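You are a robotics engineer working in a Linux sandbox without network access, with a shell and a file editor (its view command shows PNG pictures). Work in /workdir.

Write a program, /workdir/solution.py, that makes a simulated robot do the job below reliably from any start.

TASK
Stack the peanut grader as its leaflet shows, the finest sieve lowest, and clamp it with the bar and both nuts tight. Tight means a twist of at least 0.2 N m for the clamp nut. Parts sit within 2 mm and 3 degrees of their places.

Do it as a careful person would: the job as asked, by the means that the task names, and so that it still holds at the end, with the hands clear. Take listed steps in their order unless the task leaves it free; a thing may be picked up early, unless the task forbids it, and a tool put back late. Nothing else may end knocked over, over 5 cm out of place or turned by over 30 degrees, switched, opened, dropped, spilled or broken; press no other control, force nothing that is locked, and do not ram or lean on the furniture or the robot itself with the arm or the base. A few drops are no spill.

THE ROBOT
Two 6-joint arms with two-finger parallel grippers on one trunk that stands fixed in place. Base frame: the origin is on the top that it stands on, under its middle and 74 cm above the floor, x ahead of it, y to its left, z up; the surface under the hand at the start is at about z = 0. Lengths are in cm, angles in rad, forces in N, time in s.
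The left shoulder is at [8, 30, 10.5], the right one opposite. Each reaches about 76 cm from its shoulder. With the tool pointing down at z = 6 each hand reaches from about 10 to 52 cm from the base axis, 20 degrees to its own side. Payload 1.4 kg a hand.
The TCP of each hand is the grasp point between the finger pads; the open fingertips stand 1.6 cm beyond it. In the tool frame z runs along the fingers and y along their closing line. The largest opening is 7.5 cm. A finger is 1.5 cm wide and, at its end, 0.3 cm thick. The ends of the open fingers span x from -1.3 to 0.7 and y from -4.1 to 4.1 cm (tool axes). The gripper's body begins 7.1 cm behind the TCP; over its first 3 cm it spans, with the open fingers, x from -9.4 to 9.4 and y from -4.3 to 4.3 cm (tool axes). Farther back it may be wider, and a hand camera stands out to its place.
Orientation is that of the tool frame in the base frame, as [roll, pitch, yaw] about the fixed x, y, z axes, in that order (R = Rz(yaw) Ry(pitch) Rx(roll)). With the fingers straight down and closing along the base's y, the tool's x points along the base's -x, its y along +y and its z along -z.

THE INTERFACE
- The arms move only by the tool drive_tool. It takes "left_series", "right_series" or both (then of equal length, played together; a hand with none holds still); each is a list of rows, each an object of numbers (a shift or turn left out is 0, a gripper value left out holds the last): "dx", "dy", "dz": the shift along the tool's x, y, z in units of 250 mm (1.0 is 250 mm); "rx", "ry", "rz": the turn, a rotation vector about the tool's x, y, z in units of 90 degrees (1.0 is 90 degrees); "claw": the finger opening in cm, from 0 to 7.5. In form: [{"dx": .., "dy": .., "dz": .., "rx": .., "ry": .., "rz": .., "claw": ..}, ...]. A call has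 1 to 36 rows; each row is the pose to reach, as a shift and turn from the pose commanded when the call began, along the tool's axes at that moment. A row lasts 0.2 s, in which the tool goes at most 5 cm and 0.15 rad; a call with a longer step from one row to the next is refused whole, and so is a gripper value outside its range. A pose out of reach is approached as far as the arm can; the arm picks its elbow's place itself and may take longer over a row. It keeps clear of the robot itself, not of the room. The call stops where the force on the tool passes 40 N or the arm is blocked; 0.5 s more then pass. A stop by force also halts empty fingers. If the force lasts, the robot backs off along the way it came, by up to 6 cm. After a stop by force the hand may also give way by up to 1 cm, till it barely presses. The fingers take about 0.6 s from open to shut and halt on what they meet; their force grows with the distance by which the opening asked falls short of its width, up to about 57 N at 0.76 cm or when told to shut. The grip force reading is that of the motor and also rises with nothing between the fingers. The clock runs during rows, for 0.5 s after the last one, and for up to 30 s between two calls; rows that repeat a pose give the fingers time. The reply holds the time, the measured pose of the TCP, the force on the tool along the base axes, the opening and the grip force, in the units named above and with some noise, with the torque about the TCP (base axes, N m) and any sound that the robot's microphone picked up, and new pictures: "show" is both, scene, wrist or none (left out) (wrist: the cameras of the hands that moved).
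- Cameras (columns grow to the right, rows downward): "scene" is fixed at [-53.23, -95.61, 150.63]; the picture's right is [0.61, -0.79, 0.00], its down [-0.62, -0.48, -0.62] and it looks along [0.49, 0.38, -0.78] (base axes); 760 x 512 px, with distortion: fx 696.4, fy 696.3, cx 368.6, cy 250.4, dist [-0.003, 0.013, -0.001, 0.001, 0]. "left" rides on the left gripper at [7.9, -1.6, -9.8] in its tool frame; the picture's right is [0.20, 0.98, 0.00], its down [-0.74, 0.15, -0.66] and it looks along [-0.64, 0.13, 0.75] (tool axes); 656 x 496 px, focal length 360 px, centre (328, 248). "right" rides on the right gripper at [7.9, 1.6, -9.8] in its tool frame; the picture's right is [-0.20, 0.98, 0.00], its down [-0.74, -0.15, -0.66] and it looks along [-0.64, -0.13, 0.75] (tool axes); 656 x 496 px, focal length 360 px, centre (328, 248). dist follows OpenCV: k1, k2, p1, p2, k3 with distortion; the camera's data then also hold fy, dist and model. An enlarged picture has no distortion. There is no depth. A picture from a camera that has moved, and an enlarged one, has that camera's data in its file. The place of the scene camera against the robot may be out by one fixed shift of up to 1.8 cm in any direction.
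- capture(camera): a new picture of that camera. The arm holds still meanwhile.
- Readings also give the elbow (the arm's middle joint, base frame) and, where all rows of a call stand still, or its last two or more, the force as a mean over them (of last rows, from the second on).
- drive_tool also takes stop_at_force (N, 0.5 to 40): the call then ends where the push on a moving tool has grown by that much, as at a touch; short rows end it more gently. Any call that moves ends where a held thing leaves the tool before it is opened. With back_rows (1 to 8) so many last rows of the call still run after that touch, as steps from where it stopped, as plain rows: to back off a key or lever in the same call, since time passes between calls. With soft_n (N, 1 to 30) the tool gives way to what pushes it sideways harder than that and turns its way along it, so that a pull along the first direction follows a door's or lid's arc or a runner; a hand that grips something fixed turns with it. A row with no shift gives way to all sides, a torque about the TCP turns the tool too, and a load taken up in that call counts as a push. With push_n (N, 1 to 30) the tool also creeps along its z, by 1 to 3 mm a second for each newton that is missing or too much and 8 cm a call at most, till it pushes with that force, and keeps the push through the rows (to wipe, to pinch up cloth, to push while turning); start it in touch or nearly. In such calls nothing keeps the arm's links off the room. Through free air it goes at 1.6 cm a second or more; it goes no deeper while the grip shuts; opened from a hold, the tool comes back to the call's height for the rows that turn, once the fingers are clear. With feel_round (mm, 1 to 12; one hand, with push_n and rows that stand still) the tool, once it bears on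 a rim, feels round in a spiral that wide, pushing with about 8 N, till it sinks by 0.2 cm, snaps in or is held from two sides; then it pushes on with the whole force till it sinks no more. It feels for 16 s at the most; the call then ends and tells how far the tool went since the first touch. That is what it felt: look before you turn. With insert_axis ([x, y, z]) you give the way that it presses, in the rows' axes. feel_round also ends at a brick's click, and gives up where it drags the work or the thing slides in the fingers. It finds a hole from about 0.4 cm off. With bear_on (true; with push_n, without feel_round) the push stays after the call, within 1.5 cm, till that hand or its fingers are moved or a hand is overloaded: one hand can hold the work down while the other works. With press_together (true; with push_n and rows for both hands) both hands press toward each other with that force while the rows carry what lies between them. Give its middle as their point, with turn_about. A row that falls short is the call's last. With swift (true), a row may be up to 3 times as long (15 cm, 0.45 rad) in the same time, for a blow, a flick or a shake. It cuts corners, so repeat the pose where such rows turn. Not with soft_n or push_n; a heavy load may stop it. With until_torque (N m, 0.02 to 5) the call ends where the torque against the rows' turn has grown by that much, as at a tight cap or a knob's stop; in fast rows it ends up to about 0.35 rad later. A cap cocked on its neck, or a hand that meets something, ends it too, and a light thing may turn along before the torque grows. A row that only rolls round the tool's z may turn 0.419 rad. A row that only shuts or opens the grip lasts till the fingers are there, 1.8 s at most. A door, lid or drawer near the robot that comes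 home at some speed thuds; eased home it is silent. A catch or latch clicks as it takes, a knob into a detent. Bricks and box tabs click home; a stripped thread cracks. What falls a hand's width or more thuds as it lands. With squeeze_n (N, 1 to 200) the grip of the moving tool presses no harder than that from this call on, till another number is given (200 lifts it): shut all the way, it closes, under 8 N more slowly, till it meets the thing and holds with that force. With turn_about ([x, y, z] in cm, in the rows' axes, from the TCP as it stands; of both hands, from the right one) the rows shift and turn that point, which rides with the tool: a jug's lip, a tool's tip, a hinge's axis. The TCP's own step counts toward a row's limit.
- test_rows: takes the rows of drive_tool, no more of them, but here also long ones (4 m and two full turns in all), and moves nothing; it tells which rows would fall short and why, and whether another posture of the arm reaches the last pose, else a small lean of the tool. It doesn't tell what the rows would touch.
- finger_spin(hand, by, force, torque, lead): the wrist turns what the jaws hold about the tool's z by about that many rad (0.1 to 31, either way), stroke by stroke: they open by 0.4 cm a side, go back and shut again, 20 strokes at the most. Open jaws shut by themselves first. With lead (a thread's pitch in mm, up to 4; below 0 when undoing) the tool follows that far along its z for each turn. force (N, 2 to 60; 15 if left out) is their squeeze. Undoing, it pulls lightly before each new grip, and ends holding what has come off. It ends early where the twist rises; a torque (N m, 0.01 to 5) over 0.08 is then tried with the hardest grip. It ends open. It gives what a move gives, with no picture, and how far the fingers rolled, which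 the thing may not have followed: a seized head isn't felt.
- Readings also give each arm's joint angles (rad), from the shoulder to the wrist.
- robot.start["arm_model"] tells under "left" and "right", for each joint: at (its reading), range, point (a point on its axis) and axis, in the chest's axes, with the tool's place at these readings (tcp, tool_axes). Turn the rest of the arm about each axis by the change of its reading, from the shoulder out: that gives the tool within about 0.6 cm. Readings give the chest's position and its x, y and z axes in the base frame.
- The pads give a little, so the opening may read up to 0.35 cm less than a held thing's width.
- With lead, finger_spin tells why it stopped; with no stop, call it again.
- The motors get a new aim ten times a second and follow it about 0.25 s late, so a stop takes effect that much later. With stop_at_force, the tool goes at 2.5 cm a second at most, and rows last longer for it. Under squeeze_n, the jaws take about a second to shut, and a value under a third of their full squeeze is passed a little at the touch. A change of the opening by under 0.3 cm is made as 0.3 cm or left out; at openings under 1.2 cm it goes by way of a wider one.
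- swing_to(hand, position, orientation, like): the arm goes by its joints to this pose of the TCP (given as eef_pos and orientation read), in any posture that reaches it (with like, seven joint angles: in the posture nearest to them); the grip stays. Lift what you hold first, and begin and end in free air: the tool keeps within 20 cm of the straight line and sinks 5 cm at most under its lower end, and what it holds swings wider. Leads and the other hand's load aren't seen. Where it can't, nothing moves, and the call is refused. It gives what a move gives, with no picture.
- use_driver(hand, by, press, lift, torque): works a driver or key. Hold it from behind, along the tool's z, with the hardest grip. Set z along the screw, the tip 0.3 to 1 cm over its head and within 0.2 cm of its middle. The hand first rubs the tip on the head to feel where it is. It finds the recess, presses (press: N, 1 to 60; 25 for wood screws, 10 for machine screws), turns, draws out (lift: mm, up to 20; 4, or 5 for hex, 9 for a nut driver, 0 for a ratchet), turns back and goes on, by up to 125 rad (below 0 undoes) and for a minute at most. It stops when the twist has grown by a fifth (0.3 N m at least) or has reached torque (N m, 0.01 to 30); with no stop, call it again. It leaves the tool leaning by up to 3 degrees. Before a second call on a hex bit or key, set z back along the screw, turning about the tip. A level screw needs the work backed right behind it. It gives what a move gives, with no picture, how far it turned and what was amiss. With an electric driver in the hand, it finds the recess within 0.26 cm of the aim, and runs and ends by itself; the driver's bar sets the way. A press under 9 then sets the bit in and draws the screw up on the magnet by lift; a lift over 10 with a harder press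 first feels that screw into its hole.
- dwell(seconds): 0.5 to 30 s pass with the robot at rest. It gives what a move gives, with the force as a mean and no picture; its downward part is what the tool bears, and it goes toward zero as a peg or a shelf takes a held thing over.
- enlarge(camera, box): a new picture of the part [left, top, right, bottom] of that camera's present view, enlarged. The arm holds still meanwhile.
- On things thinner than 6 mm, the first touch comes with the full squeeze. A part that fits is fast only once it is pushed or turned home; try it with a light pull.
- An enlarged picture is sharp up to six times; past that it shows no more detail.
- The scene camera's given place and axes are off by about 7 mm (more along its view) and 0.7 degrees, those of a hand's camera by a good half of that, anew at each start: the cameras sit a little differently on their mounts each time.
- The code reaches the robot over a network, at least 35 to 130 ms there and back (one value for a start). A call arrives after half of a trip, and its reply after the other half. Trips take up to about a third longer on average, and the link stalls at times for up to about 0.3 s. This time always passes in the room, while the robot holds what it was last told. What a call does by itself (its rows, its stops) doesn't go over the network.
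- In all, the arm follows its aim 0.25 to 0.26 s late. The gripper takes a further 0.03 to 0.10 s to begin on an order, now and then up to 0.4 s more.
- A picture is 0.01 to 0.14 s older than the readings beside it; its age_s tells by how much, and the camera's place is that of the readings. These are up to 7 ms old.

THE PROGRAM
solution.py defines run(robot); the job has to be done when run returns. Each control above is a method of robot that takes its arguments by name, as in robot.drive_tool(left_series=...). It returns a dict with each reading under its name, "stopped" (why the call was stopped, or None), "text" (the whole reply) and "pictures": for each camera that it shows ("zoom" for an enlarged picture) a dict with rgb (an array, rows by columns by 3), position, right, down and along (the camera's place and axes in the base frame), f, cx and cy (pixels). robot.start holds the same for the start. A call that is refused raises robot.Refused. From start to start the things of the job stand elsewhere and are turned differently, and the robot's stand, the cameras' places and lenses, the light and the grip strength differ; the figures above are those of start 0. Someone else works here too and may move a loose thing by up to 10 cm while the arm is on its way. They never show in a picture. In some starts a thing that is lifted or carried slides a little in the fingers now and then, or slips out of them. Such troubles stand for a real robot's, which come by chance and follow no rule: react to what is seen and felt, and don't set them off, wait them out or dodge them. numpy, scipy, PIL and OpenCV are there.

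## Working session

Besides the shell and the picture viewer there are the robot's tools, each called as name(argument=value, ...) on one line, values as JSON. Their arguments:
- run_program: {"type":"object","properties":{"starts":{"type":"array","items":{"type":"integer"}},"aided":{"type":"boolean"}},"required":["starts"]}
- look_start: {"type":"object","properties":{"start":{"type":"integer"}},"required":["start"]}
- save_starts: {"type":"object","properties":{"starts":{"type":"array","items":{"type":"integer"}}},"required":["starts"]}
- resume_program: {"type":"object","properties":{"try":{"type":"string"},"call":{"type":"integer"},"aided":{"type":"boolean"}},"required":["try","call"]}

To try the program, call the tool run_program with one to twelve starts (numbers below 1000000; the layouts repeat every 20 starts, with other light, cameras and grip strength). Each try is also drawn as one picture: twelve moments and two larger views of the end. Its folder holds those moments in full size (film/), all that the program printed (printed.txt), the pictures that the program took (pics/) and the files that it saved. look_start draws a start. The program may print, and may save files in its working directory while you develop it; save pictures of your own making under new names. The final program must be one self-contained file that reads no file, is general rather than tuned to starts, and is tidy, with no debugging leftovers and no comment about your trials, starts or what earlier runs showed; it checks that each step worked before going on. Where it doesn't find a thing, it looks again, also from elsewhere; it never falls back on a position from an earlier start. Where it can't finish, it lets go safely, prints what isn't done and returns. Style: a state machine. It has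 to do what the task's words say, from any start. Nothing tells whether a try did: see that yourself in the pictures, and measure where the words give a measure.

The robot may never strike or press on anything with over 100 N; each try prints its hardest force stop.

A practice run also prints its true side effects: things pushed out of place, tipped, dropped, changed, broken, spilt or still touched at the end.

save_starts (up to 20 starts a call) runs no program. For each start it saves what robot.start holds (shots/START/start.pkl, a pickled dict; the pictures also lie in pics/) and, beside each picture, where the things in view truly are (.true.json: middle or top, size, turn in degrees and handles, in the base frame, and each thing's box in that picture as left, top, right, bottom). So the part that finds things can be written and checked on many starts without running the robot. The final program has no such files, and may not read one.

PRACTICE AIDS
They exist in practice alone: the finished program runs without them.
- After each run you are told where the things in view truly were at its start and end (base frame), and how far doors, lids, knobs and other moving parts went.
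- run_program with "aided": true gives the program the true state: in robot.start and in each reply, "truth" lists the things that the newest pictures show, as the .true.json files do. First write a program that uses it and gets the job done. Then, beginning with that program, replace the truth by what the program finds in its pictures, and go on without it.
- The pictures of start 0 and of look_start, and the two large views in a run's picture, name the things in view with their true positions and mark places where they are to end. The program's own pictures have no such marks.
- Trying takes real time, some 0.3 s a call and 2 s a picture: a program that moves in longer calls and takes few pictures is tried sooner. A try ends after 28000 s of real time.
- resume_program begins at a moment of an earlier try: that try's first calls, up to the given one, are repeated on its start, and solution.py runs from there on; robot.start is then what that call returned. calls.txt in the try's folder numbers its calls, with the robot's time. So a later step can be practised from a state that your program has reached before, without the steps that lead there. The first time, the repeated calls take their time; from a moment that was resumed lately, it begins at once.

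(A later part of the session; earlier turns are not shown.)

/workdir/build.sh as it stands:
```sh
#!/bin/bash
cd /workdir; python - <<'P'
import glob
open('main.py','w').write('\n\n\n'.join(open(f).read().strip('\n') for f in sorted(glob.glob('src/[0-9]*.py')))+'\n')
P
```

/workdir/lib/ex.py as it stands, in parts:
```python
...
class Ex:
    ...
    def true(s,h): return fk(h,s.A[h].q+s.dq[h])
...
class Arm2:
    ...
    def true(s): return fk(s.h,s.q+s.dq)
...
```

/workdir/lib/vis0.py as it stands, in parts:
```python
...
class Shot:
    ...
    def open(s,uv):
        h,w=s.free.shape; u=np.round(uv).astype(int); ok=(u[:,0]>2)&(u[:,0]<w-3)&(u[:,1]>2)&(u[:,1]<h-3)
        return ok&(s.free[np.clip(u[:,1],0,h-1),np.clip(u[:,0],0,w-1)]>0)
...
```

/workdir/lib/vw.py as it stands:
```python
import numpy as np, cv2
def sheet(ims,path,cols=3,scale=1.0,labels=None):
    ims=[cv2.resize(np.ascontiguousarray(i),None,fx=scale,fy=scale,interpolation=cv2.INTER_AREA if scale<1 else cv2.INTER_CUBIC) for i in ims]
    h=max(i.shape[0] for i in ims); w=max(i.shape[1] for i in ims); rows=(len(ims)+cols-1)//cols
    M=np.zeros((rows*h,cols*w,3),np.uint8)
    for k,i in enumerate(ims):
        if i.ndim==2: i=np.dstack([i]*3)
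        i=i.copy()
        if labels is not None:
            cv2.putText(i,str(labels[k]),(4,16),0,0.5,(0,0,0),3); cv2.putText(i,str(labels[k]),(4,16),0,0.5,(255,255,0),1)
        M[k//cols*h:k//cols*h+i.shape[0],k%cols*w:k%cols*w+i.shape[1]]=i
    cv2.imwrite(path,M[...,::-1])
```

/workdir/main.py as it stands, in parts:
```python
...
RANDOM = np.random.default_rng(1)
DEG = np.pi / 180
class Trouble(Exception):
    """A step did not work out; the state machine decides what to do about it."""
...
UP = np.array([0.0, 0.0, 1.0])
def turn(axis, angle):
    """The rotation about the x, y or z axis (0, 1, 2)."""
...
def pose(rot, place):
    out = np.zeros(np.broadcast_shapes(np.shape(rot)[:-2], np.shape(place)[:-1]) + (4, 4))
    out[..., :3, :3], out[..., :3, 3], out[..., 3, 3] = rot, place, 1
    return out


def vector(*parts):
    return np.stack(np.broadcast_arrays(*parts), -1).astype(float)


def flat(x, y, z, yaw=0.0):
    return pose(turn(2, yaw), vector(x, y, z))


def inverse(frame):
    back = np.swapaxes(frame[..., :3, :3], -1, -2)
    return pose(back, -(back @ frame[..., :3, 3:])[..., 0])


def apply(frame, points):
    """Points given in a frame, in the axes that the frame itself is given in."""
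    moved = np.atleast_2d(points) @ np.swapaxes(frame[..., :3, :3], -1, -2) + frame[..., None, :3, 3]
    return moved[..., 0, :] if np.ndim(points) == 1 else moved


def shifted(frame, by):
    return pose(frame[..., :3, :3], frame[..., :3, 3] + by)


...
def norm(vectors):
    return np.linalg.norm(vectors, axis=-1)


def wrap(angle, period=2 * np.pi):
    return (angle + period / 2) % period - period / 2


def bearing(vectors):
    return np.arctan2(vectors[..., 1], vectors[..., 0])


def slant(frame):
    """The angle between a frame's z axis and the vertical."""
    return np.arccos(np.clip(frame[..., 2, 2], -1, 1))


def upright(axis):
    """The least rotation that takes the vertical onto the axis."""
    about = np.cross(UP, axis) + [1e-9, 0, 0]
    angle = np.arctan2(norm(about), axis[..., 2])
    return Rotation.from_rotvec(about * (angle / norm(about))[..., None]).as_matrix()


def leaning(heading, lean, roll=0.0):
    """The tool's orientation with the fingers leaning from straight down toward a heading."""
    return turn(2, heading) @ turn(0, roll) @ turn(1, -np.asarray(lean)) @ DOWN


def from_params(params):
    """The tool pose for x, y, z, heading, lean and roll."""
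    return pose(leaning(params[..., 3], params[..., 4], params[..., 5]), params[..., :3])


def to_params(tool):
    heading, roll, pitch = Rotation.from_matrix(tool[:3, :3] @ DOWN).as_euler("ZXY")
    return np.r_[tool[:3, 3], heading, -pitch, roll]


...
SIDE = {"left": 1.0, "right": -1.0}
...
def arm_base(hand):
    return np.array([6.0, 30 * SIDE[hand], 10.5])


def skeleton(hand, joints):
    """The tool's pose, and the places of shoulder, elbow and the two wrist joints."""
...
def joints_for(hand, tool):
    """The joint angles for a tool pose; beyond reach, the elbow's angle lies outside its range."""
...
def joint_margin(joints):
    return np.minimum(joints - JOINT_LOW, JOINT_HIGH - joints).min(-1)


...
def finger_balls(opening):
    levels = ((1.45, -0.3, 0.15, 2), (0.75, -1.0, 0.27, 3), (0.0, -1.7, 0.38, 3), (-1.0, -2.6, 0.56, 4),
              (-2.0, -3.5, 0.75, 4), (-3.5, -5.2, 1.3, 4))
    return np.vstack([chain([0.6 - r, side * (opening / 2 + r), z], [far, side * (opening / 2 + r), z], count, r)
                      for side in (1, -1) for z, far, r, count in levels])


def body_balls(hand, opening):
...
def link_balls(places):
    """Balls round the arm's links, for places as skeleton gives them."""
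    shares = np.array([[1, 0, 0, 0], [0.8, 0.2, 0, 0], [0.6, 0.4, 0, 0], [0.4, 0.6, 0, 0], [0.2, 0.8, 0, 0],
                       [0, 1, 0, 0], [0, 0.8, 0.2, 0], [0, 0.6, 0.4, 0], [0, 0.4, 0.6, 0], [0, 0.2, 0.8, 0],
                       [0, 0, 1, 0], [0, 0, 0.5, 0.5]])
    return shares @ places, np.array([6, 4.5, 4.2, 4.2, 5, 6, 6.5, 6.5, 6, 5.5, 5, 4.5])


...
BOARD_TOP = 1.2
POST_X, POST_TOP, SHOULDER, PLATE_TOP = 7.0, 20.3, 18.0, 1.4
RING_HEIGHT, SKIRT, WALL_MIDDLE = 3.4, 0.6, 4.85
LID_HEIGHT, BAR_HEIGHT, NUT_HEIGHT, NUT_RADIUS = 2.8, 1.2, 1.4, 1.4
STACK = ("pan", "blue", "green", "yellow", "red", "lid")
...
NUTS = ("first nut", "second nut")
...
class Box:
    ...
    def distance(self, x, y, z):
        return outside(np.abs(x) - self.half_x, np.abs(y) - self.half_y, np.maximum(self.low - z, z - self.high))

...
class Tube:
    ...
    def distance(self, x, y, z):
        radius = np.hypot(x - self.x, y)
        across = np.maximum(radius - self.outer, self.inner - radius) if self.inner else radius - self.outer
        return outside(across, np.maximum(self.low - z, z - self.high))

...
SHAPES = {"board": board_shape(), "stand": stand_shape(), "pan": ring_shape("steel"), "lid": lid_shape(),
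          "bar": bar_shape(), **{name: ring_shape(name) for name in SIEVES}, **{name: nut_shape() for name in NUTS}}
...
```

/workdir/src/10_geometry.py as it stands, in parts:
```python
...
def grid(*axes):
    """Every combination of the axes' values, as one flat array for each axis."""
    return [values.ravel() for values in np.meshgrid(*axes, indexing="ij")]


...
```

```bash
cd /workdir/src; cat > 30_world.py <<'E'
# ---------------------------------------------------------------------------------------------------
# What stands where, and how the hands get about in it

ROOMY = 4.0
MAST = [Tube(0, 6.0, 0, 9), Tube(0, 4.0, 0, 80)]
ARM_FOOT = [Box(4.5, 10.0, 0, 1.2)]
ARM_COLUMN = [Tube(0, 6.8, 0, 16)]
LEAFLET = [Box(23.0, 1.0, 0, 33.0)]
LEAFLET_SLOPE = 33 * DEG


@dataclass
class Load:
    """A thing in the hand, with its pose in the tool's frame."""
    name: str
    frame: np.ndarray


class World:
    def __init__(self):
        self.things = {}
        self.arms = {}

    def obstacles(self, arm):
        """Name, solids, frame, radius and height of all that this arm must keep off."""
        for name, frame in self.things.items():
            shape = SHAPES[name]
            yield name, shape.solids, frame, shape.radius, shape.height + shape.radius * slant(frame)
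        yield "mast", MAST, np.eye(4), 6, 80
        for other in self.arms.values():
            base = arm_base(other.hand) * [1, 1, 0]
            yield "foot", ARM_FOOT, flat(*base), 11, 1.2
            way = (other.tool[:3, 3] - base) * [1, 1, 0]
            if other is arm:
                yield "column", ARM_COLUMN, flat(*base), 7, 16
            else:
                half = norm(way) / 2 + 8
                yield "arm", [Box(half, 7.0, 0, 55)], flat(*(base + way / 2), bearing(way)), half + 4, 55
        if "board" in self.things:
            board = self.things["board"]
            across = wrap(bearing(board[:3, 0]) + np.pi / 2, np.pi)
            edge = flat(*board[:2, 3], 0, across - np.pi / 2) @ pose(turn(0, -LEAFLET_SLOPE), [0, 18.0, 0])
            yield "leaflet", LEAFLET, edge, 32, 30

    def clearance(self, arm, tools, opening, load=None, touch=None):
        """How far the arm and its load stay from everything and from its joints' limits, up to ROOMY.

        With touch (the things that the fingers are meant to meet), the fingers may also come near the table.
        """
        tools = np.asarray(tools)
        joints = joints_for(arm.hand, tools.reshape(-1, 4, 4))
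        result = np.minimum(ROOMY, 40 * (joint_margin(joints - arm.offsets) - 0.05))
        live = np.flatnonzero(result > -8)
        fingers, body = finger_balls(opening), body_balls(arm.hand, opening)
        balls = [fingers, body]
        if load is not None:
            carried = SHAPES[load.name].balls
            balls.append(np.column_stack([apply(load.frame, carried[:, :3]), carried[:, 3]]))
        balls = np.vstack(balls)
        links, link_sizes = link_balls(skeleton(arm.hand, joints[live])[1])
        points = np.concatenate([apply(tools.reshape(-1, 4, 4)[live], balls[:, :3]), links], 1)
        sizes = np.r_[balls[:, 3], link_sizes]
        is_finger, is_link = np.arange(len(sizes)) < len(fingers), np.arange(len(sizes)) >= len(balls)
        to_floor = np.where(is_finger & (touch is not None), 8.0, 1.0)
        x, y, bottom = points[..., 0], points[..., 1], points[..., 2] - sizes
        middle = self.things["board"][1, 3] if "board" in self.things else 0.0
        gaps = np.minimum(bottom * to_floor, np.minimum(max(middle + 60, 42) - y, y - min(middle - 70, -42)) - sizes)
        for name, solids, frame, radius, height in self.obstacles(arm):
            if load is not None and name == load.name:
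                continue
            reach = radius + ROOMY + sizes
            if name in ("column", "foot"):
                reach[is_link] = 0
            elif touch is not None and name in touch:
                reach[is_finger] = 0
            near = np.nonzero((bottom < frame[2, 3] + height + ROOMY) & (np.abs(x - frame[0, 3]) < reach)
                              & (np.abs(y - frame[1, 3]) < reach))
            gap = distance(solids, frame, points[near]) - sizes[near[1]]
            gaps[near] = np.minimum(gaps[near], gap * to_floor[near[1]] if name == "board" else gap)
        camera = points[:, len(fingers) + len(body) - 1, None]
        own = (norm(camera - links[:, :8]) - link_sizes[:8]).min(1, initial=99) - 2.5
        result[live] = np.minimum(result[live], np.minimum(gaps.min(1), own))
        return result.reshape(tools.shape[:-2])

    def route(self, arm, goal, opening, load=None, want=2.5):
        """A way for the tool to the goal that keeps clear of things, short and, with a load, low."""
        ends = np.array([to_params(arm.tool), to_params(goal)])
        at_ends = self.clearance(arm, from_params(ends), opening, load)
        scale = np.array([1, 1, 1, 13, 15, 15])

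        def trace(vias, count):
            corners = np.concatenate([np.tile(ends[0], (len(vias), 1, 1)), vias, np.tile(ends[1], (len(vias), 1, 1))], 1)
            marks = np.cumsum(np.pad(norm(np.diff(corners, axis=1) * scale) + 1e-6, ((0, 0), (1, 0))), 1)
            along = marks[:, -1:] * np.linspace(0, 1, count + 1)[1:]
            shares = np.clip((along[..., None] - marks[:, None, :-1]) / np.diff(marks)[:, None], 0, 1)
            return ends[0] + shares @ np.diff(corners, axis=1), along

        def judge(vias, count):
            params, along = trace(vias, count)
            need = np.minimum(want, np.minimum(at_ends[0] + 0.3 * along, at_ends[1] + 0.3 * (along[:, -1:] - along)))
            lack = np.maximum(need - self.clearance(arm, from_params(params), opening, load), 0)
            cost = along[:, -1] * (1 + 30 * (lack ** 2).mean(1)) + 30 * lack.max(1)
            return cost + (0 if load is None else 2 * params[..., 2].mean(1)), lack.max(1), along[:, -1]

        thirds = ends[0] + np.array([[1 / 3], [2 / 3]]) * (ends[1] - ends[0])
        vias = np.array([thirds] + [ends + [0, 0, rise, 0, 0.02 * rise, 0] for rise in (3, 6, 10, 15)])
        spread = np.array([6, 6, 5, 0.3, 0.15, 0.03])
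        length = norm((ends[1] - ends[0]) * scale)
        for attempt in range(12):
            count = int(length / 2.5) + 8
            cost, _, lengths = judge(vias, count)
            order = np.argsort(cost)[:10]
            best, length = vias[order[:1]], lengths[order[0]]
            lack = judge(best, 3 * count)[1][0]
            if lack < (0.25 if attempt == 0 or attempt > 2 else 0) + 0.06 * attempt:
                return from_params(trace(best, int(length / 2.2) + 1)[0][0])
            noise = RANDOM.normal(size=(130, 2, 6)) * spread * RANDOM.choice([0.25, 0.6, 1.3], (130, 1, 1))
            vias = np.concatenate([vias[order], vias[RANDOM.choice(order, 130)] + noise])
        raise Trouble(f"the {arm.hand} hand finds no free way")


def grip_pose(name, frame, heading, lean, side=0.0):
    """The tool's pose for gripping a thing: rings by the wall on one side, the others across their middle."""
    is_ring = name in STACK[:-1]
    fingers = leaning(0.0, lean)
    pad = fingers @ ([-0.5, 0, 0.4] if is_ring else [0, 0, 1.1])
    lowest = np.minimum((fingers @ [0.6, 0, 1.6])[..., 2], (fingers @ [-0.4, 0, 1.6])[..., 2])
    tips = 1.4 if name in STACK else 0.27
    within = pose(fingers, vector(-pad[..., 0], side * WALL_MIDDLE, tips - lowest))
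    return pose(upright(frame[:3, 2]) @ turn(2, heading), frame[:3, 3]) @ within


def grip_opening(name):
    return 2.4 if name in STACK[:-1] else 5.0


def release_opening(name):
    return 1.6 if name in STACK[:-1] else 4.2


def headings_for(name, frame):
    if name == "bar":
        return wrap(bearing(upright(frame[:3, 2]).T @ frame[:3, 0]) + np.array([0, np.pi]))
    return np.arange(-170, 171, 5) * DEG


def entry_shifts(name, tools, side, stand, way):
    """Shifts from a thing's seat: to where it waits, to where it hovers, and none."""
    if name not in STACK:
        rise = POST_TOP - (SHOULDER if name == "bar" else SHOULDER + BAR_HEIGHT)
        return np.broadcast_to([(rise + 2.0) * UP, (rise + 0.8) * UP, 0 * UP], np.shape(way) + (3, 3))
    out = stand[:3, 1] * np.asarray(np.sign(side * (tools[..., :3, 1] @ stand[:3, 1])) if name != "lid" else way)[..., None]
    return np.stack([8.0 * out + 2.4 * UP, 4.0 * out + 2.0 * UP, 1.6 * UP + 0 * out, 0 * out], -2)
E
cd ..; ./build.sh; cat > lib/feas.py <<'E'
import sys,json,time; sys.path.insert(0,'/workdir')
from main import *
class A:
    def __init__(s,h): s.hand=h; s.offsets=np.zeros(6); s.tool=from_params(np.array([29,30*SIDE[h],20,0,.3,0]))
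NAMES={'grader stand':'stand','catch pan':'pan','blue sieve':'blue','green sieve':'green','yellow sieve':'yellow','red sieve':'red','grader lid':'lid','clamp bar':'bar','peanut grader board':'board'}
def from_truth(TT):
    out={}; nuts=list(NUTS)
    for t in TT:
        n=NAMES.get(t['name']) or (nuts.pop(0) if t['name']=='clamp nut' else None)
        if n: out[n]=flat(*t['centre'][:2],t['centre'][2]-SHAPES[n].height/2,t['yaw']*DEG); out[n+'_tilt']=t['tilt']
    b=out.get('board')
    for n in [k for k in out if k.endswith('_tilt')]:
        t=out.pop(n)*DEG; n=n[:-5]
        if t>2*DEG and b is not None:
            p=apply(inverse(b),out[n][:3,3]); d=b[:3,0]*np.sign(p[0]) if abs(p[0])-38>abs(p[1])-17 else b[:3,1]*np.sign(p[1])
            if n=='bar': d=out[n][:3,0]*np.sign(d@out[n][:3,0])
            R=upright(UP*np.cos(t)+d*np.sin(t)); c=out[n][:3,3]+UP*SHAPES[n].height/2
            out[n]=pose(R@out[n][:3,:3],c-R[:,2]*SHAPES[n].height/2)
    return out
def layout(k): return from_truth(json.load(open(f'/workdir/shots/{k}/pics/000_scene.true.json'))['things'])
if __name__=='__main__':
  for k in range(20):
    w=World(); w.things=layout(k); w.arms={h:A(h) for h in SIDE}; S=w.things['stand']; out=[]; t0=time.time()
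    for i,n in enumerate(STACK+('bar',)+NUTS):
        if n not in w.things: continue
        z=1.4+2.8*i if n in STACK else 18 if n=='bar' else 19.2; best=[]
        for px in ((7,-7) if n in NUTS else (0,)):
          seat=S@flat(px,0,z); b=(-9,)
          for h,a in w.arms.items():
            o=w.arms['left' if h=='right' else 'right']; o.tool=from_params(np.array([22,47*SIDE[o.hand],20,0,.3,0]))
            leans=np.arange(10,46,5)*DEG; sides=[1,-1] if n in STACK[:-1] else [0]
            H=headings_for(n,w.things[n]); L,Sd,HH=np.meshgrid(leans,sides,H,indexing='ij')
            T=grip_pose(n,w.things[n],HH,L,Sd); c=np.minimum(w.clearance(a,T,grip_opening(n),touch=[n]),w.clearance(a,shifted(T,5*UP),grip_opening(n),touch=[n])); cp=c.max(-1)
            H2=headings_for(n,seat); L,Sd,HH=np.meshgrid(leans,sides,H2,indexing='ij'); keep=w.things.pop(n)
            T=grip_pose(n,seat,HH,L,Sd); c2=np.max([w.clearance(a,shifted(T[...,None,:,:],entry_shifts(n,T,Sd,S,way+0*Sd)),release_opening(n),touch=list(STACK)+['bar']*(n in NUTS)).min(-1) for way in ((1,-1) if n=='lid' else (1,))],0); cq=c2.max(-1); w.things[n]=keep
            m=np.minimum(cp,cq); j=np.unravel_index(m.argmax(),m.shape)
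            b=max(b,(m[j],h[0],int(round(leans[j[0]]/DEG)),cp[j],cq[j]))
          best.append(b)
        w.things[n]=seat; b=max(best)
        out.append(f"{n[:3]} {b[1]}{b[2]} {b[3]:.1f}/{b[4]:.1f}"+('!!' if b[0]<0.8 else ''))
    print(k,' | '.join(out),f'{time.time()-t0:.0f}s')
E
python lib/feas.py
```

```text
Traceback (most recent call last):
  File "/workdir/lib/feas.py", line 40, in <module>
    out.append(f"{n[:3]} {b[1]}{b[2]} {b[3]:.1f}/{b[4]:.1f}"+('!!' if b[0]<0.8 else ''))
                          ~^^^
IndexError: tuple index out of range
```

```bash
cd /workdir; sed -i 's/b=(-9,)/b=(-999,)/' lib/feas.py; timeout 300 python lib/feas.py
```

```text
0 pan r45 2.5/1.1 | blu l45 2.5/2.6 | gre r40 2.9/2.6 | yel r40 2.9/2.8 | red r35 3.3/3.4 | lid r45 3.5/2.9 | bar r20 2.3/-15.5!! | fir r25 2.6/1.7 | sec r25 2.3/1.7 1s
1 pan r45 2.5/1.1 | blu l45 2.5/2.9 | gre r40 2.9/2.6 | yel l40 2.9/3.1 | red l35 3.3/3.3 | lid r25 4.0/4.0 | bar r40 0.9/4.0 | fir r25 2.6/1.7 | sec r25 2.4/1.7 1s
2 pan r45 2.5/1.1 | blu l45 2.5/2.9 | gre r40 2.9/2.6 | yel l40 2.9/3.1 | red r25 3.8/3.3 | lid r25 4.0/4.0 | bar r45 1.2/-5.2!! | fir r40 2.4/1.7 | sec r25 2.6/1.7 1s
3 pan l45 2.5/1.1 | blu l45 2.5/3.0 | gre r40 2.9/2.7 | yel r40 2.9/3.2 | red r35 3.3/3.4 | lid r30 4.0/3.5 | bar r45 -0.9/-15.1!! | fir r30 2.6/1.7 | sec r30 2.6/1.7 1s
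4 pan r45 2.5/1.1 | blu l45 2.5/2.9 | gre r40 2.9/2.6 | yel l40 2.9/3.1 | red l25 3.8/3.3 | lid r30 4.0/3.9 | bar r45 2.8/3.5 | fir l30 2.6/1.7 | sec r30 2.6/1.7 1s
5 pan r45 2.5/1.1 | blu l40 2.9/2.5 | gre r40 2.9/2.7 | yel l40 2.9/3.1 | red l35 3.3/3.3 | lid r35 4.0/3.0 | bar l45 1.2/3.5 | fir l45 1.1/1.7 | sec r35 2.6/1.7 1s
6 pan r45 2.5/1.1 | blu l40 2.9/2.5 | gre r40 2.9/2.7 | yel l40 2.9/3.1 | red l35 3.3/3.3 | lid r35 4.0/3.3 | bar r45 0.8/-11.0!! | fir l35 2.5/1.7 | sec r35 2.6/1.7 1s
7 pan r45 2.5/1.1 | blu l40 2.9/2.5 | gre r40 2.9/2.7 | yel l40 2.9/3.1 | red l35 3.3/3.3 | lid r30 4.0/3.4 | bar r45 2.4/-2.9!! | fir r30 2.6/1.7 | sec r30 2.6/1.7 1s
8 pan r45 2.5/1.1 | blu l40 2.9/2.5 | gre r40 2.9/2.7 | yel l40 2.9/3.1 | red l35 3.3/3.3 | lid l35 4.0/3.3 | bar l45 2.0/-12.1!! | fir l30 2.6/1.7 1s
9 pan r45 2.5/1.1 | blu l45 2.5/2.9 | gre r40 2.9/2.6 | yel l40 2.9/3.1 | red l35 3.3/3.3 | lid r30 4.0/3.9 | bar r45 -1.6/3.5!! | fir l45 -56.5/1.7!! | sec r45 1.2/1.7 1s
10 pan r45 2.5/1.1 | blu l45 2.5/2.9 | gre r40 2.9/2.6 | yel l40 2.9/3.1 | red l35 3.3/3.3 | lid r35 4.0/3.1 | bar l45 2.4/-0.7!! | fir l30 2.6/1.7 | sec r35 1.9/1.7 1s
11 pan r45 2.5/1.1 | blu l45 2.5/3.0 | gre r40 2.9/2.7 | yel l40 2.9/3.2 | red l20 3.5/3.3 | lid r25 4.0/4.0 | bar l35 -0.3/0.0!! | fir l30 2.4/1.7 | sec r40 1.7/1.7 1s
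12 pan l45 2.5/1.1 | blu l45 2.5/3.0 | gre r40 2.9/2.7 | yel l40 2.9/3.2 | red l20 3.9/3.4 | lid r40 4.0/2.9 | bar l35 -0.6/2.8!! | fir l30 2.6/1.7 | sec r35 2.6/1.7 1s
13 pan l45 2.5/1.1 | blu l40 2.9/2.5 | gre r40 2.9/2.6 | yel l40 2.9/3.1 | red l20 3.9/3.5 | lid r30 4.0/3.8 | bar l40 0.8/4.0!! | fir l45 -91.7/1.7!! | sec l40 2.4/1.7 1s
14 pan r45 2.5/1.1 | blu l45 2.5/3.0 | gre r40 2.9/2.7 | yel l40 2.9/3.1 | red l35 3.3/3.4 | lid r30 4.0/4.0 | bar r45 1.1/3.5 | fir l30 2.6/1.7 | sec r40 1.4/1.7 1s
15 pan l45 2.5/1.1 | blu l40 2.9/2.5 | gre r40 2.9/2.7 | yel r40 2.9/2.9 | red r35 3.3/3.3 | lid r30 4.0/3.0 | bar l45 1.2/3.0 | fir l35 2.6/1.7 | sec r30 2.6/1.7 1s
16 pan r45 2.5/1.1 | blu l45 2.5/2.9 | gre r40 2.9/2.6 | yel l40 2.9/3.1 | red l35 3.3/3.3 | lid r30 4.0/3.9 | bar l40 2.4/3.5 | fir l40 2.1/1.7 | sec r30 1.9/1.7 2s
17 pan r45 2.5/1.1 | blu l40 2.9/2.5 | gre r40 2.9/2.7 | yel l40 2.9/3.1 | red l35 3.3/3.3 | lid r25 4.0/4.0 | bar r30 -2.9/-1.6!! | fir l30 2.6/1.7 | sec r30 2.6/1.7 2s
18 pan r45 2.5/1.1 | blu l45 2.5/2.9 | gre r40 2.9/2.3 | yel r35 3.3/2.7 | red r35 3.3/3.3 | lid r25 4.0/3.4 | bar r40 2.7/-11.9!! | fir r25 2.6/1.7 | sec r40 1.6/1.7 2s
19 pan r45 2.5/1.1 | blu l45 2.5/2.9 | gre r40 2.9/2.6 | yel l40 2.9/3.1 | red l25 3.8/3.3 | lid r30 4.0/3.9 | bar l45 2.4/3.5 | fir l30 2.6/1.7 | sec r30 1.8/1.7 2s
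```

```bash
cd /workdir; cat > lib/feas2.py <<'E'
from feas import *
leans=np.arange(-35,86,5)*DEG
print('      ',' '.join(f'{l/DEG:3.0f}' for l in leans))
for k in (0,2,3,6,7,8,10,11,17,18):
    S=layout(k)['stand']; seat=S@flat(0,0,18)
    for h in SIDE:
      for off in (0,-4):
        best=[]
        for hd in headings_for('bar',seat):
            T=shifted(grip_pose('bar',seat,hd+0*leans,leans),off*np.array([np.cos(hd),np.sin(hd),0]))
            best.append(np.min([joint_margin(joints_for(h,shifted(T,z*UP))) for z in (0,3.0)],0))
        b=np.max(best,0)
        if b.max()>0: print(f'{k:2d}',h[0],f'{off:2d}',' '.join(f'{x*100:3.0f}' if x>-.1 else '  .' for x in b))
E
cd lib; python feas2.py
```

```text
       -35 -30 -25 -20 -15 -10  -5   0   5  10  15  20  25  30  35  40  45  50  55  60  65  70  75  80  85
 0 l  0   .   .   .   .   .   .   .   .   .   .   .   .   .   .   .   .   .   .   .   .   4  40  61  76  84
 0 l -4   .   .   .   .   .   .   .   .   .   .   .   .   .   .   .   .   .   .   .  14  45  66  82  80  78
 2 l  0   .   .   .   .   .   .   .   .   .   .   .   .   .   .   .   .   .  -2  37  60  78  79  75  72  70
 2 l -4   .   .   .   .   .   .   .   .   .   .   .   .   .   .   .   .   2  37  59  77  78  73  69  65  62
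 2 r  0  -1  -4  -8   .   .   .   .   .   .   .   .   .   .   .  -8  -5  -2   1   3   4   4   2  -3   .   .
 2 r -4   8   3  -2  -8   .   .   .   .   .   .   .   .   .   .   .   .   .   .   .   .   .   .   .   .   .
 3 l  0   .   .   .   .   .   .   .   .   .   .   .   .   .   .   .   .   .  36  61  81  97 111 123 117 100
 3 l -4   .   .   .   .   .   .   .   .   .   .   .   .   .   .   .  10  45  68  86 102 116 121 110 100  92
 6 l  0   .   .   .   .   .   .   .   .   .   .   .   .   .   .   .   .   .   .   8  26  41  39  31  24  18
 6 l -4   .   .   .   .   .   .   .   .   .   .   .   .   .   .   .   .   .   .  -2  11  23  35  26  18  10
 6 r  0   .   .   .   .   .   .   .   .   .   .   .   .   .   .   .   .  12  34  51  67  63  56  50  45  42
 6 r -4   .   .   .   .   .   .   .   .   .   .   .   .   .   .   .  -1  17  32  45  60  56  49  42  37  32
 7 l  0   4   2   .   .   .   .   .   .   .   .   .   .   .   .   .   .   9  24  38  52  53  45  38  32  27
 7 l -4  -7  -7   .   .   .   .   .   .   .   .   .   .   .   .   .  -7   6  17  28  39  47  39  31  23  17
 7 r  0  -7  -7  -9   .   .   .   .   .   .   .   .   .   .   .   .   .  14  32  47  63  59  52  45  40  36
 7 r -4   .   .   .   .   .   .   .   .   .   .   .   .   .   .   .  -1  14  27  40  53  53  45  38  31  26
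 8 l  0   3  -7   .   .   .   .   .   .   .   .   .   .   .   .   .   .  -4   9  20  32  44  38  29  22  15
 8 l -4   7  -5   .   .   .   .   .   .   .   .   .   .   .   .   .   .   .  -1   7  15  22  31  24  16   7
 8 r  0   .   .   .   .   .   .   .   .   .   .   .   .   .   .   .   .   .  -8  32  54  64  58  52  48  44
 8 r -4   .   .   .   .   .   .   .   .   .   .   .   .   .   .   .   .   .  23  41  58  58  51  45  40  36
10 l  0   .   .   .   .   .   .   .   .   .   .   .   .   .   .   .   .  18  35  51  67  61  55  49  44  40
10 l -4   .   .   .   .   .   .   .   .   .   .   .   .   .   .   .   3  18  32  45  59  55  48  41  35  30
10 r  0  -7   .   .   .   .   .   .   .   .   .   .   .   .   .   .   .   .   .  14  31  47  41  33  26  21
10 r -4 -10   .   .   .   .   .   .   .   .   .   .   .   .   .   .   .   .   .   4  17  29  36  27  19  12
11 l  0   .   .   .   .   .   .   .   .   .   .   .   .   .  -2  13  27  39  52  65  73  66  59  53  48  45
11 l -4   .   .   .   .   .   .   .   .   .   .   .   . -10   3  14  24  34  45  56  66  58  50  43  37  33
11 r  0  -5  -5  -7  -8   .   .   .   .   .   .   .   .   .  -5   8  20  31  42  54  65  57  50  43  37  33
11 r -4   .   .   .   .   .   .   .   .   .   .   .   .   .  -3   7  16  25  34  43  53  50  42  34  27  21
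17 l  0  -8   .   .   .   .   .   .   .   .   .   .   .   .   .   .   .   .  -9  -0   7  14  21  24  15   6
17 r  0   .   .   .   .   .   .   .   .   .   .   .   .   .  12  30  46  61  75  90 105 103  98  88  78  69
17 r -4   .   .   .   .   .   .   .   .   .   .   .   .   4  19  33  47  60  73  87 101  96  89  78  69  59
18 l  0   .   .   .   .   .   .   .   .   .   .   .   .   .   .   .   .   .   .   .  33  57  75  85  82  80
18 l -4   .   .   .   .   .   .   .   .   .   .   .   .   .   .   .   .   .  -9  36  59  77  83  79  76  74
```

```bash
cd /workdir/src; python - <<'E'
s=open('30_world.py').read()
s=s[:s.index('def grip_pose')]
open('30_world.py','w').write(s)
E
cat > 40_plans.py <<'E'
# ---------------------------------------------------------------------------------------------------
# Choosing grips

LEANS = np.arange(10, 76, 5) * DEG
HOVER = 5.0
GOOD_ROOM, LEAST_ROOM = 2.2, 0.3


@dataclass
class Transfer:
    """One pick and place. The goal is the thing's seat, or a stop on the way where the grip can change."""
    name: str
    arm: "Arm"
    lean: float
    side: float
    pick_heading: float
    goal: np.ndarray
    place_heading: float
    final: bool
    place_lean: float = None


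def is_ring(name):
    return name in STACK[:-1]


def grip_opening(name):
    return 2.4 if is_ring(name) else 5.0


def release_opening(name):
    return 1.6 if is_ring(name) else 4.2


def grip_pose(name, frame, heading, lean, side=0.0):
    """The tool's pose for a grip: on a ring's wall to one side, on the bar at or before its middle, else centred."""
    fingers = leaning(0.0, lean)
    pad = fingers @ ([-0.5, 0, 0.4] if is_ring(name) else [0, 0, 1.1])
    lowest = np.minimum((fingers @ [0.6, 0, 1.6])[..., 2], (fingers @ [-0.4, 0, 1.6])[..., 2])
    ahead, aside = (3.0 * side, 0.0) if name == "bar" else (0.0, WALL_MIDDLE * side)
    within = pose(fingers, vector(ahead - pad[..., 0], aside, (1.4 if name in STACK else 0.27) - lowest))
    return pose(upright(frame[:3, 2]) @ turn(2, heading), frame[:3, 3]) @ within


def sides_for(name):
    return np.array([1.0, -1.0] if is_ring(name) else [0.0, -1.0] if name == "bar" else [0.0])


def headings_for(name, frame, step):
    if name == "bar":
        return wrap(bearing(upright(frame[:3, 2]).T @ frame[:3, 0]) + np.array([0, np.pi]))
    return np.arange(-165, 166, step) * DEG


def approach(name, tools, side, stand):
    """Shifts from the tool's pose at a seat, in the order in which the thing comes in."""
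    if name not in STACK:
        rise = POST_TOP - SHOULDER - (0 if name == "bar" else BAR_HEIGHT)
        return np.broadcast_to([(rise + 2.0) * UP, (rise + 0.6) * UP, 0 * UP], tools.shape[:-2] + (3, 3))
    way = side * (tools[..., :3, 1] @ stand[:3, 1]) if is_ring(name) else tools[..., :3, 2] @ stand[:3, 1]
    out = -np.sign(way + 1e-9)[..., None] * stand[:3, 1] * (-1 if is_ring(name) else 1)
    return np.stack([8.0 * out + 2.4 * UP, 4.0 * out + 2.2 * UP, 0 * out + 1.6 * UP, 0 * out], -2)


def grip_table(world, name, frame, seat=False, step=5):
    """The room that each grip (arm, lean, side) has on a thing at this pose, and its best heading."""
    headings = headings_for(name, frame, step)
    lean, side, heading = np.meshgrid(LEANS, sides_for(name), headings, indexing="ij")
    tools = grip_pose(name, frame, heading, lean, side)
    shifts = approach(name, tools, side, world.things["stand"]) if seat else np.array([HOVER * UP, 2 * UP, 0 * UP])
    tools = shifted(tools[..., None, :, :], shifts)
    touch = {name} | {other for other, at in world.things.items() if other in STACK + ("bar",)
                      and at[2, 3] < frame[2, 3] and norm(at[:2, 3] - frame[:2, 3]) < (8 if seat else 2)}
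    opening = release_opening(name) if seat else grip_opening(name)
    rooms, best = [], []
    for arm in world.arms.values():
        room = np.minimum(world.clearance(arm, tools, opening, touch=touch).min(-1), GOOD_ROOM + 1)
        askew = np.abs(wrap(heading - bearing(frame[:3, 3] - arm_base(arm.hand))))
        merit = np.minimum(room, GOOD_ROOM) + 0.2 * (room - GOOD_ROOM - 1) - 0.1 * askew
        rooms.append(merit.max(-1) + 0.4)
        best.append(headings[merit.argmax(-1)])
    return np.array(rooms), np.array(best)


def free_spots(world, name, count):
    """Poses on the board where a thing could be put down, the roomiest first."""
    board, shape = world.things["board"], SHAPES[name]
    along, across, yaw = grid(np.arange(-30, 31, 5), np.arange(-12, 13, 4), [0] if shape.round else np.arange(6) * np.pi / 6)
    spots = board @ flat(along, across, BOARD_TOP, yaw)
    points = apply(spots, shape.balls[:, :3])
    room = np.full(len(spots), 7.0)
    for other, frame in world.things.items():
        if other not in (name, "board"):
            room = np.minimum(room, distance(SHAPES[other].solids, frame, points).min(1))
    score = room - 0.08 * norm(spots[:, :2, 3] - [30, 0]) + RANDOM.uniform(0, 2, len(spots))
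    return [spots[i] for i in np.argsort(-score) if room[i] > 2.5][:count]


def stops_for(world, name):
    """Where a thing can rest while the grip changes. On the lid's knob, the bar can be taken from the side."""
    stops = free_spots(world, name, 30 if name == "bar" else 10)
    if name == "bar":
        across = bearing(world.things["stand"][:3, 0])
        knob = world.things["lid"][:3, 3] + LID_HEIGHT * UP
        stops += [flat(*knob, across + angle * DEG) for angle in range(40, 141, 10)]
    return stops


def plan_transfer(world, name, seats):
    """The first step of the roomiest way to bring a thing to one of the seats."""
    liking = -0.8 * np.abs(LEANS - (40 if name == "bar" else 35) * DEG)[:, None] + 0.3 * sides_for(name) * (name == "bar")
    frames = [world.things[name]] + seats
    tables = [grip_table(world, name, frame, seat=index > 0) for index, frame in enumerate(frames)]

    def link(first, second):
        rooms = np.minimum(tables[first][0], tables[second][0])
        merit = rooms + 0.1 * (tables[first][0] + tables[second][0]) + liking
        choice = np.unravel_index(merit.argmax(), merit.shape)
        return rooms[choice], choice

    worth = {index: np.inf for index in range(1, len(frames))}
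    if max(link(0, index)[0] for index in worth) < 1.3:
        frames += stops_for(world, name)
        tables += [grip_table(world, name, frame, step=15) for frame in frames[len(tables):]]
        for _ in range(2):
            worth |= {stop: max(min(link(stop, onward)[0], value) for onward, value in worth.items()) - 0.3
                      for stop in range(len(seats) + 1, len(frames))}
    goal = max(worth, key=lambda index: min(link(0, index)[0] - 0.3 * (index > len(seats)), worth[index]))
    room, choice = link(0, goal)
    if room < LEAST_ROOM:
        raise Trouble(f"no grip reaches the {name}")
    return Transfer(name, list(world.arms.values())[choice[0]], LEANS[choice[1]], sides_for(name)[choice[2]],
                    tables[0][1][choice], frames[goal], tables[goal][1][choice], goal <= len(seats)), room, worth[goal]
E
cd ..; ./build.sh; cat > lib/feas3.py <<'E'
from feas import *
for k in (eval(sys.argv[1]) if len(sys.argv)>1 else range(20)):
    w=World(); w.things=layout(k); w.arms={h:A(h) for h in SIDE}; S=w.things['stand']; out=[]; t0=time.time()
    for h,o in w.arms.items(): o.tool=from_params(np.array([22,47*SIDE[h],20,0,.3,0]))
    studs=[7,-7]
    for i,n in enumerate(STACK+('bar',)+NUTS):
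        if n not in w.things or slant(w.things[n])>.6: continue
        z=1.4+2.8*i if n in STACK else 18 if n=='bar' else 19.2
        seats=[S@flat(px,0,z) for px in (studs if n in NUTS else (0,))]; s=n[:3]
        for hop in range(4):
            try: t,room,wo=plan_transfer(w,n,seats)
            except Trouble as e: s+=' FAIL'; w.things[n]=seats[0]; break
            s+=f' {t.arm.hand[0]}{t.lean/DEG:.0f}'+('b' if n=='bar' and t.side else '')+f':{room:.1f}'+('' if t.final else '>knob' if t.goal[2,3]>5 else '>board'); w.things[n]=t.goal
            if t.final:
                if n in NUTS: studs=[studs[j] for j in range(len(studs)) if seats[j] is not t.goal]
                break
        out.append(s)
    print(k,' | '.join(out),f'{time.time()-t0:.0f}s')
E
cd lib; timeout 560 python feas3.py
```

```text
0 pan r35:1.0 | blu l45:2.4 | gre r40:2.4 | yel r35:2.4 | red r35:2.5 | lid r35:2.5 | bar r40:2.3>knob l65b:1.5 | fir r35:1.8 | sec r35:1.8 2s
1 pan r35:1.1 | blu l40:2.4 | gre r40:2.4 | yel r40:2.5 | red r35:2.6 | lid r35:2.5 | bar r40:0.8 | fir l35:1.8 | sec r35:1.8 3s
2 pan r35:1.0 | blu l40:2.4 | gre r40:2.4 | yel l35:2.5 | red r35:2.5 | lid r35:2.5 | bar l40b:2.3>board r40:2.4>knob l55b:2.3 | fir r40:1.8 | sec r35:1.8 2s
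3 pan l35:1.1 | blu l40:2.4 | gre r40:2.4 | yel r40:2.5 | red r35:2.5 | lid r35:2.5 | bar r10:0.8>board l45b:1.6 | fir r35:1.8 | sec r35:1.8 2s
4 pan r35:1.0 | blu l40:2.4 | gre r40:2.4 | yel r35:2.5 | red l35:2.6 | lid r35:2.5 | bar r45:2.4 | fir l35:1.8 | sec r35:1.8 2s
5 pan l35:1.0 | blu l40:2.4 | gre r40:2.4 | yel l35:2.5 | red l35:2.6 | lid r35:2.5 | bar r45:2.4>knob l45:2.5 | fir l45:1.0 | sec l40:1.8 2s
6 pan r35:1.0 | blu l40:2.4 | gre r40:2.5 | yel r40:2.5 | red l35:2.5 | lid r35:2.5 | bar l35:2.4>board l40b:2.4>knob r50:2.5 | fir l35:1.8 | sec r35:1.8 2s
7 pan r35:1.0 | blu l40:2.4 | gre r40:2.4 | yel l35:2.4 | red l35:2.5 | lid r35:2.5 | bar r45:2.4>knob r50:2.5 | fir r35:1.8 | sec r35:2.5>board l35:1.8 2s
8 pan r35:1.0 | blu l40:2.4 | gre r40:2.5 | yel l40:2.5 | red l35:2.5 | lid l35:2.5 | bar l35:2.3>knob l55:2.3 | fir l35:1.8 2s
9 pan r35:1.1 | blu l40:2.4 | gre r40:2.5 | yel r35:2.5 | red l35:2.6 | lid r35:2.5 | bar l40:2.4>board r40:2.4 | sec r35:1.8 2s
10 pan l35:1.0 | blu l40:2.4 | gre r40:2.4 | yel l35:2.4 | red l35:2.6 | lid r35:2.5 | bar l45b:1.9 | fir l35:1.8 | sec r35:1.8 2s
11 pan l35:1.1 | blu l40:2.4 | gre r40:2.4 | yel l40:2.5 | red l35:2.5 | lid r35:2.5 | bar l40b:2.4 | fir l35:1.8 | sec r40:1.7 2s
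12 pan l35:1.1 | blu l40:2.4 | gre r40:2.5 | yel r40:2.5 | red l35:2.5 | lid r35:2.5 | bar r35b:2.4>board l40:2.4 | fir l35:1.8 | sec r35:2.5>board l40:1.8 2s
13 pan l35:1.1 | blu l40:2.4 | gre r40:2.4 | yel l35:2.5 | red l35:2.6 | lid r35:2.5 | bar l40:0.7 | sec r35:1.8 2s
14 pan r35:1.0 | blu l40:2.4 | gre r40:2.5 | yel r40:2.5 | red l35:2.6 | lid r35:2.5 | bar r35b:2.2>board r40:1.8 | fir l35:1.8 | sec r35:1.3 2s
15 pan l35:1.1 | blu l40:2.4 | gre r40:2.4 | yel r40:2.5 | red r35:2.5 | lid r35:2.5 | bar l40b:2.4 | fir l35:1.8 | sec r35:1.8 2s
16 pan l35:1.0 | blu l45:2.5 | gre r40:2.4 | yel r35:2.5 | red l35:2.6 | lid r35:2.5 | bar l40:2.4 | fir l40:1.8 | sec r35:1.8 2s
17 pan r35:1.1 | blu l40:2.4 | gre r40:2.5 | yel r35:2.5 | red l35:2.5 | lid r35:2.5 | bar FAIL | fir l35:1.8 | sec r35:1.8 2s
18 pan r35:1.0 | blu l40:2.4 | gre r40:2.3 | yel r35:2.4 | red r35:2.5 | lid r35:2.5 | bar r40:2.3>knob l60b:1.9 | fir r35:1.8 | sec r40:1.6 2s
19 pan r35:1.0 | blu l40:2.4 | gre r40:2.4 | yel l40:2.5 | red l35:2.6 | lid r35:2.5 | bar l45:2.4 | fir l35:1.8 | sec r35:1.8 2s
```

```bash
cd /workdir/src; python - <<'E'
s=open('40_plans.py').read()
s=s.replace('''    touch = {name} | {other for other, at in world.things.items() if other in STACK + ("bar",)
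                      and at[2, 3] < frame[2, 3] and norm(at[:2, 3] - frame[:2, 3]) < (8 if seat else 2)}
''','''    touch = world.bearers(frame) | {name}
''')
s=s.replace("return 2.4 if is_ring(name) else 5.0","return 2.4 if is_ring(name) else 3.3 if name == \"bar\" else 4.6")
s=s.replace("return 1.6 if is_ring(name) else 4.2","return 1.6 if is_ring(name) else 3.3 if name == \"bar\" else 4.2")
s=s.replace('[0.0, -1.0] if name == "bar"','[0.0, -1.0, 1.0] if name == "bar"').replace('+ 0.3 * sides_for(name) * (name == "bar")','- 0.3 * np.abs(sides_for(name))')
open('40_plans.py','w').write(s)
s=open('30_world.py').read()
s=s.replace('''    def obstacles(self, arm):''','''    def bearers(self, frame):
        """The stand and what is stacked on it, if the pose lies on them."""
        stand = self.things["stand"]
        if frame[2, 3] < stand[2, 3] + 1 or norm(frame[:2, 3] - stand[:2, 3]) > 10:
            return set()
        return {name for name, at in self.things.items()
                if name != "board" and at[2, 3] < frame[2, 3] and norm(at[:2, 3] - stand[:2, 3]) < 2}

    def obstacles(self, arm):''')
open('30_world.py','w').write(s)
E
cd ..; ./build.sh; cd lib; timeout 560 python feas3.py | cut -d'|' -f1,7-; python - <<'E'
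from feas import *
for k in (1,12,13,17,3,9):
    L=layout(k); print(k,apply(inverse(L['board'])@L['bar'],np.array([[x,y,0] for x in(-8.6,0,8.6) for y in(1.2,-1.2)]))[:,1].round(1))
E
```

```text
0 pan r45:2.1 | bar r40b:2.3>knob l65b:1.5 | fir r35:2.5 | sec r35:2.4 2s
1 pan r40:2.4 | bar r35:1.5 | fir l35:2.5 | sec r35:2.4 2s
2 pan r45:2.2 | bar l45b:2.4>knob l55:2.4 | fir l40:2.5 | sec r35:2.5 2s
3 pan l40:2.4 | bar r25b:2.3>board l45b:2.3 | fir r35:2.5 | sec r35:2.5 2s
4 pan r40:2.4 | bar r45:2.4 | fir l40:2.4 | sec r40:2.4 1s
5 pan l40:2.4 | bar r45:2.4>knob l45:2.5 | fir l45:1.1 | sec l40:2.4 2s
6 pan l40:2.2 | bar l35:2.4>board l40b:2.4>knob r50:2.5 | fir l35:2.4 | sec r35:2.5 2s
7 pan l40:2.4 | bar r40:2.5>knob r50:2.5 | fir l35:2.5 | sec r35:2.5 2s
8 pan l40:2.4 | bar l35:2.3>knob l55:2.3 | fir l35:2.5 2s
9 pan l40:2.4 | bar l40:2.4>board r40:2.4 | sec r35:2.5 2s
10 pan r40:2.4 | bar l45b:1.9 | fir l35:2.5 | sec r35:2.1 1s
11 pan l45:2.5 | bar l40:2.5 | fir l40:2.4 | sec r40:1.6 2s
12 pan r40:2.4 | bar l35:2.4 | fir l35:2.5 | sec r35:2.5>board l40:2.5 2s
13 pan r40:2.4 | bar l40:1.7 | sec r35:2.5 2s
14 pan l40:2.4 | bar r40:1.4 | fir l35:2.5 | sec r35:1.6 2s
15 pan l40:2.4 | bar l40b:2.4 | fir l35:2.5 | sec r35:2.5 1s
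16 pan l40:2.4 | bar l40:2.4 | fir l40:2.1 | sec r35:1.9 2s
17 pan r45:2.5 | bar l40b:2.4>knob r55:2.4 | fir l35:2.4 | sec r40:2.4 2s
18 pan r45:2.2 | bar r40:2.3>knob l60:1.9 | fir r35:2.5 | sec r40:1.6 2s
19 pan r40:2.4 | bar l45:2.4 | fir l35:2.5 | sec r35:2.0 2s
1 [-19.  -21.3 -19.4 -21.8 -19.9 -22.2]
12 [-17.5 -19.8 -18.8 -21.2 -20.2 -22.5]
13 [-11.3 -13.7 -11.3 -13.7 -11.3 -13.7]
17 [-21.7 -19.3 -20.7 -18.3 -19.6 -17.2]
3 [-17.1 -19.4 -19.  -21.4 -21.  -23.3]
9 [-23.3 -25.6 -22.8 -25.2 -22.4 -24.7]
```

```bash
cd /workdir; python - <<'E'
import sys; sys.path.insert(0,'lib')
from vw import *; import pickle
L=pickle.load(open('runs/004_start4/log.pkl','rb'))
ims=[L[i]['pic']['rgb'][::-1,::-1] for i in (1,4,8,10,13,18)]
for k,h in ((0,'right'),(7,'right'),(9,'left'),(13,'left'),(12,'left'),(18,'right')):
    ims.append(pickle.load(open(f'shots/{k}/start.pkl','rb'))['pictures'][h]['rgb'][::-1,::-1])
sheet(ims,'view/a.png',4,0.7)
E
```

```text
(no output)
```

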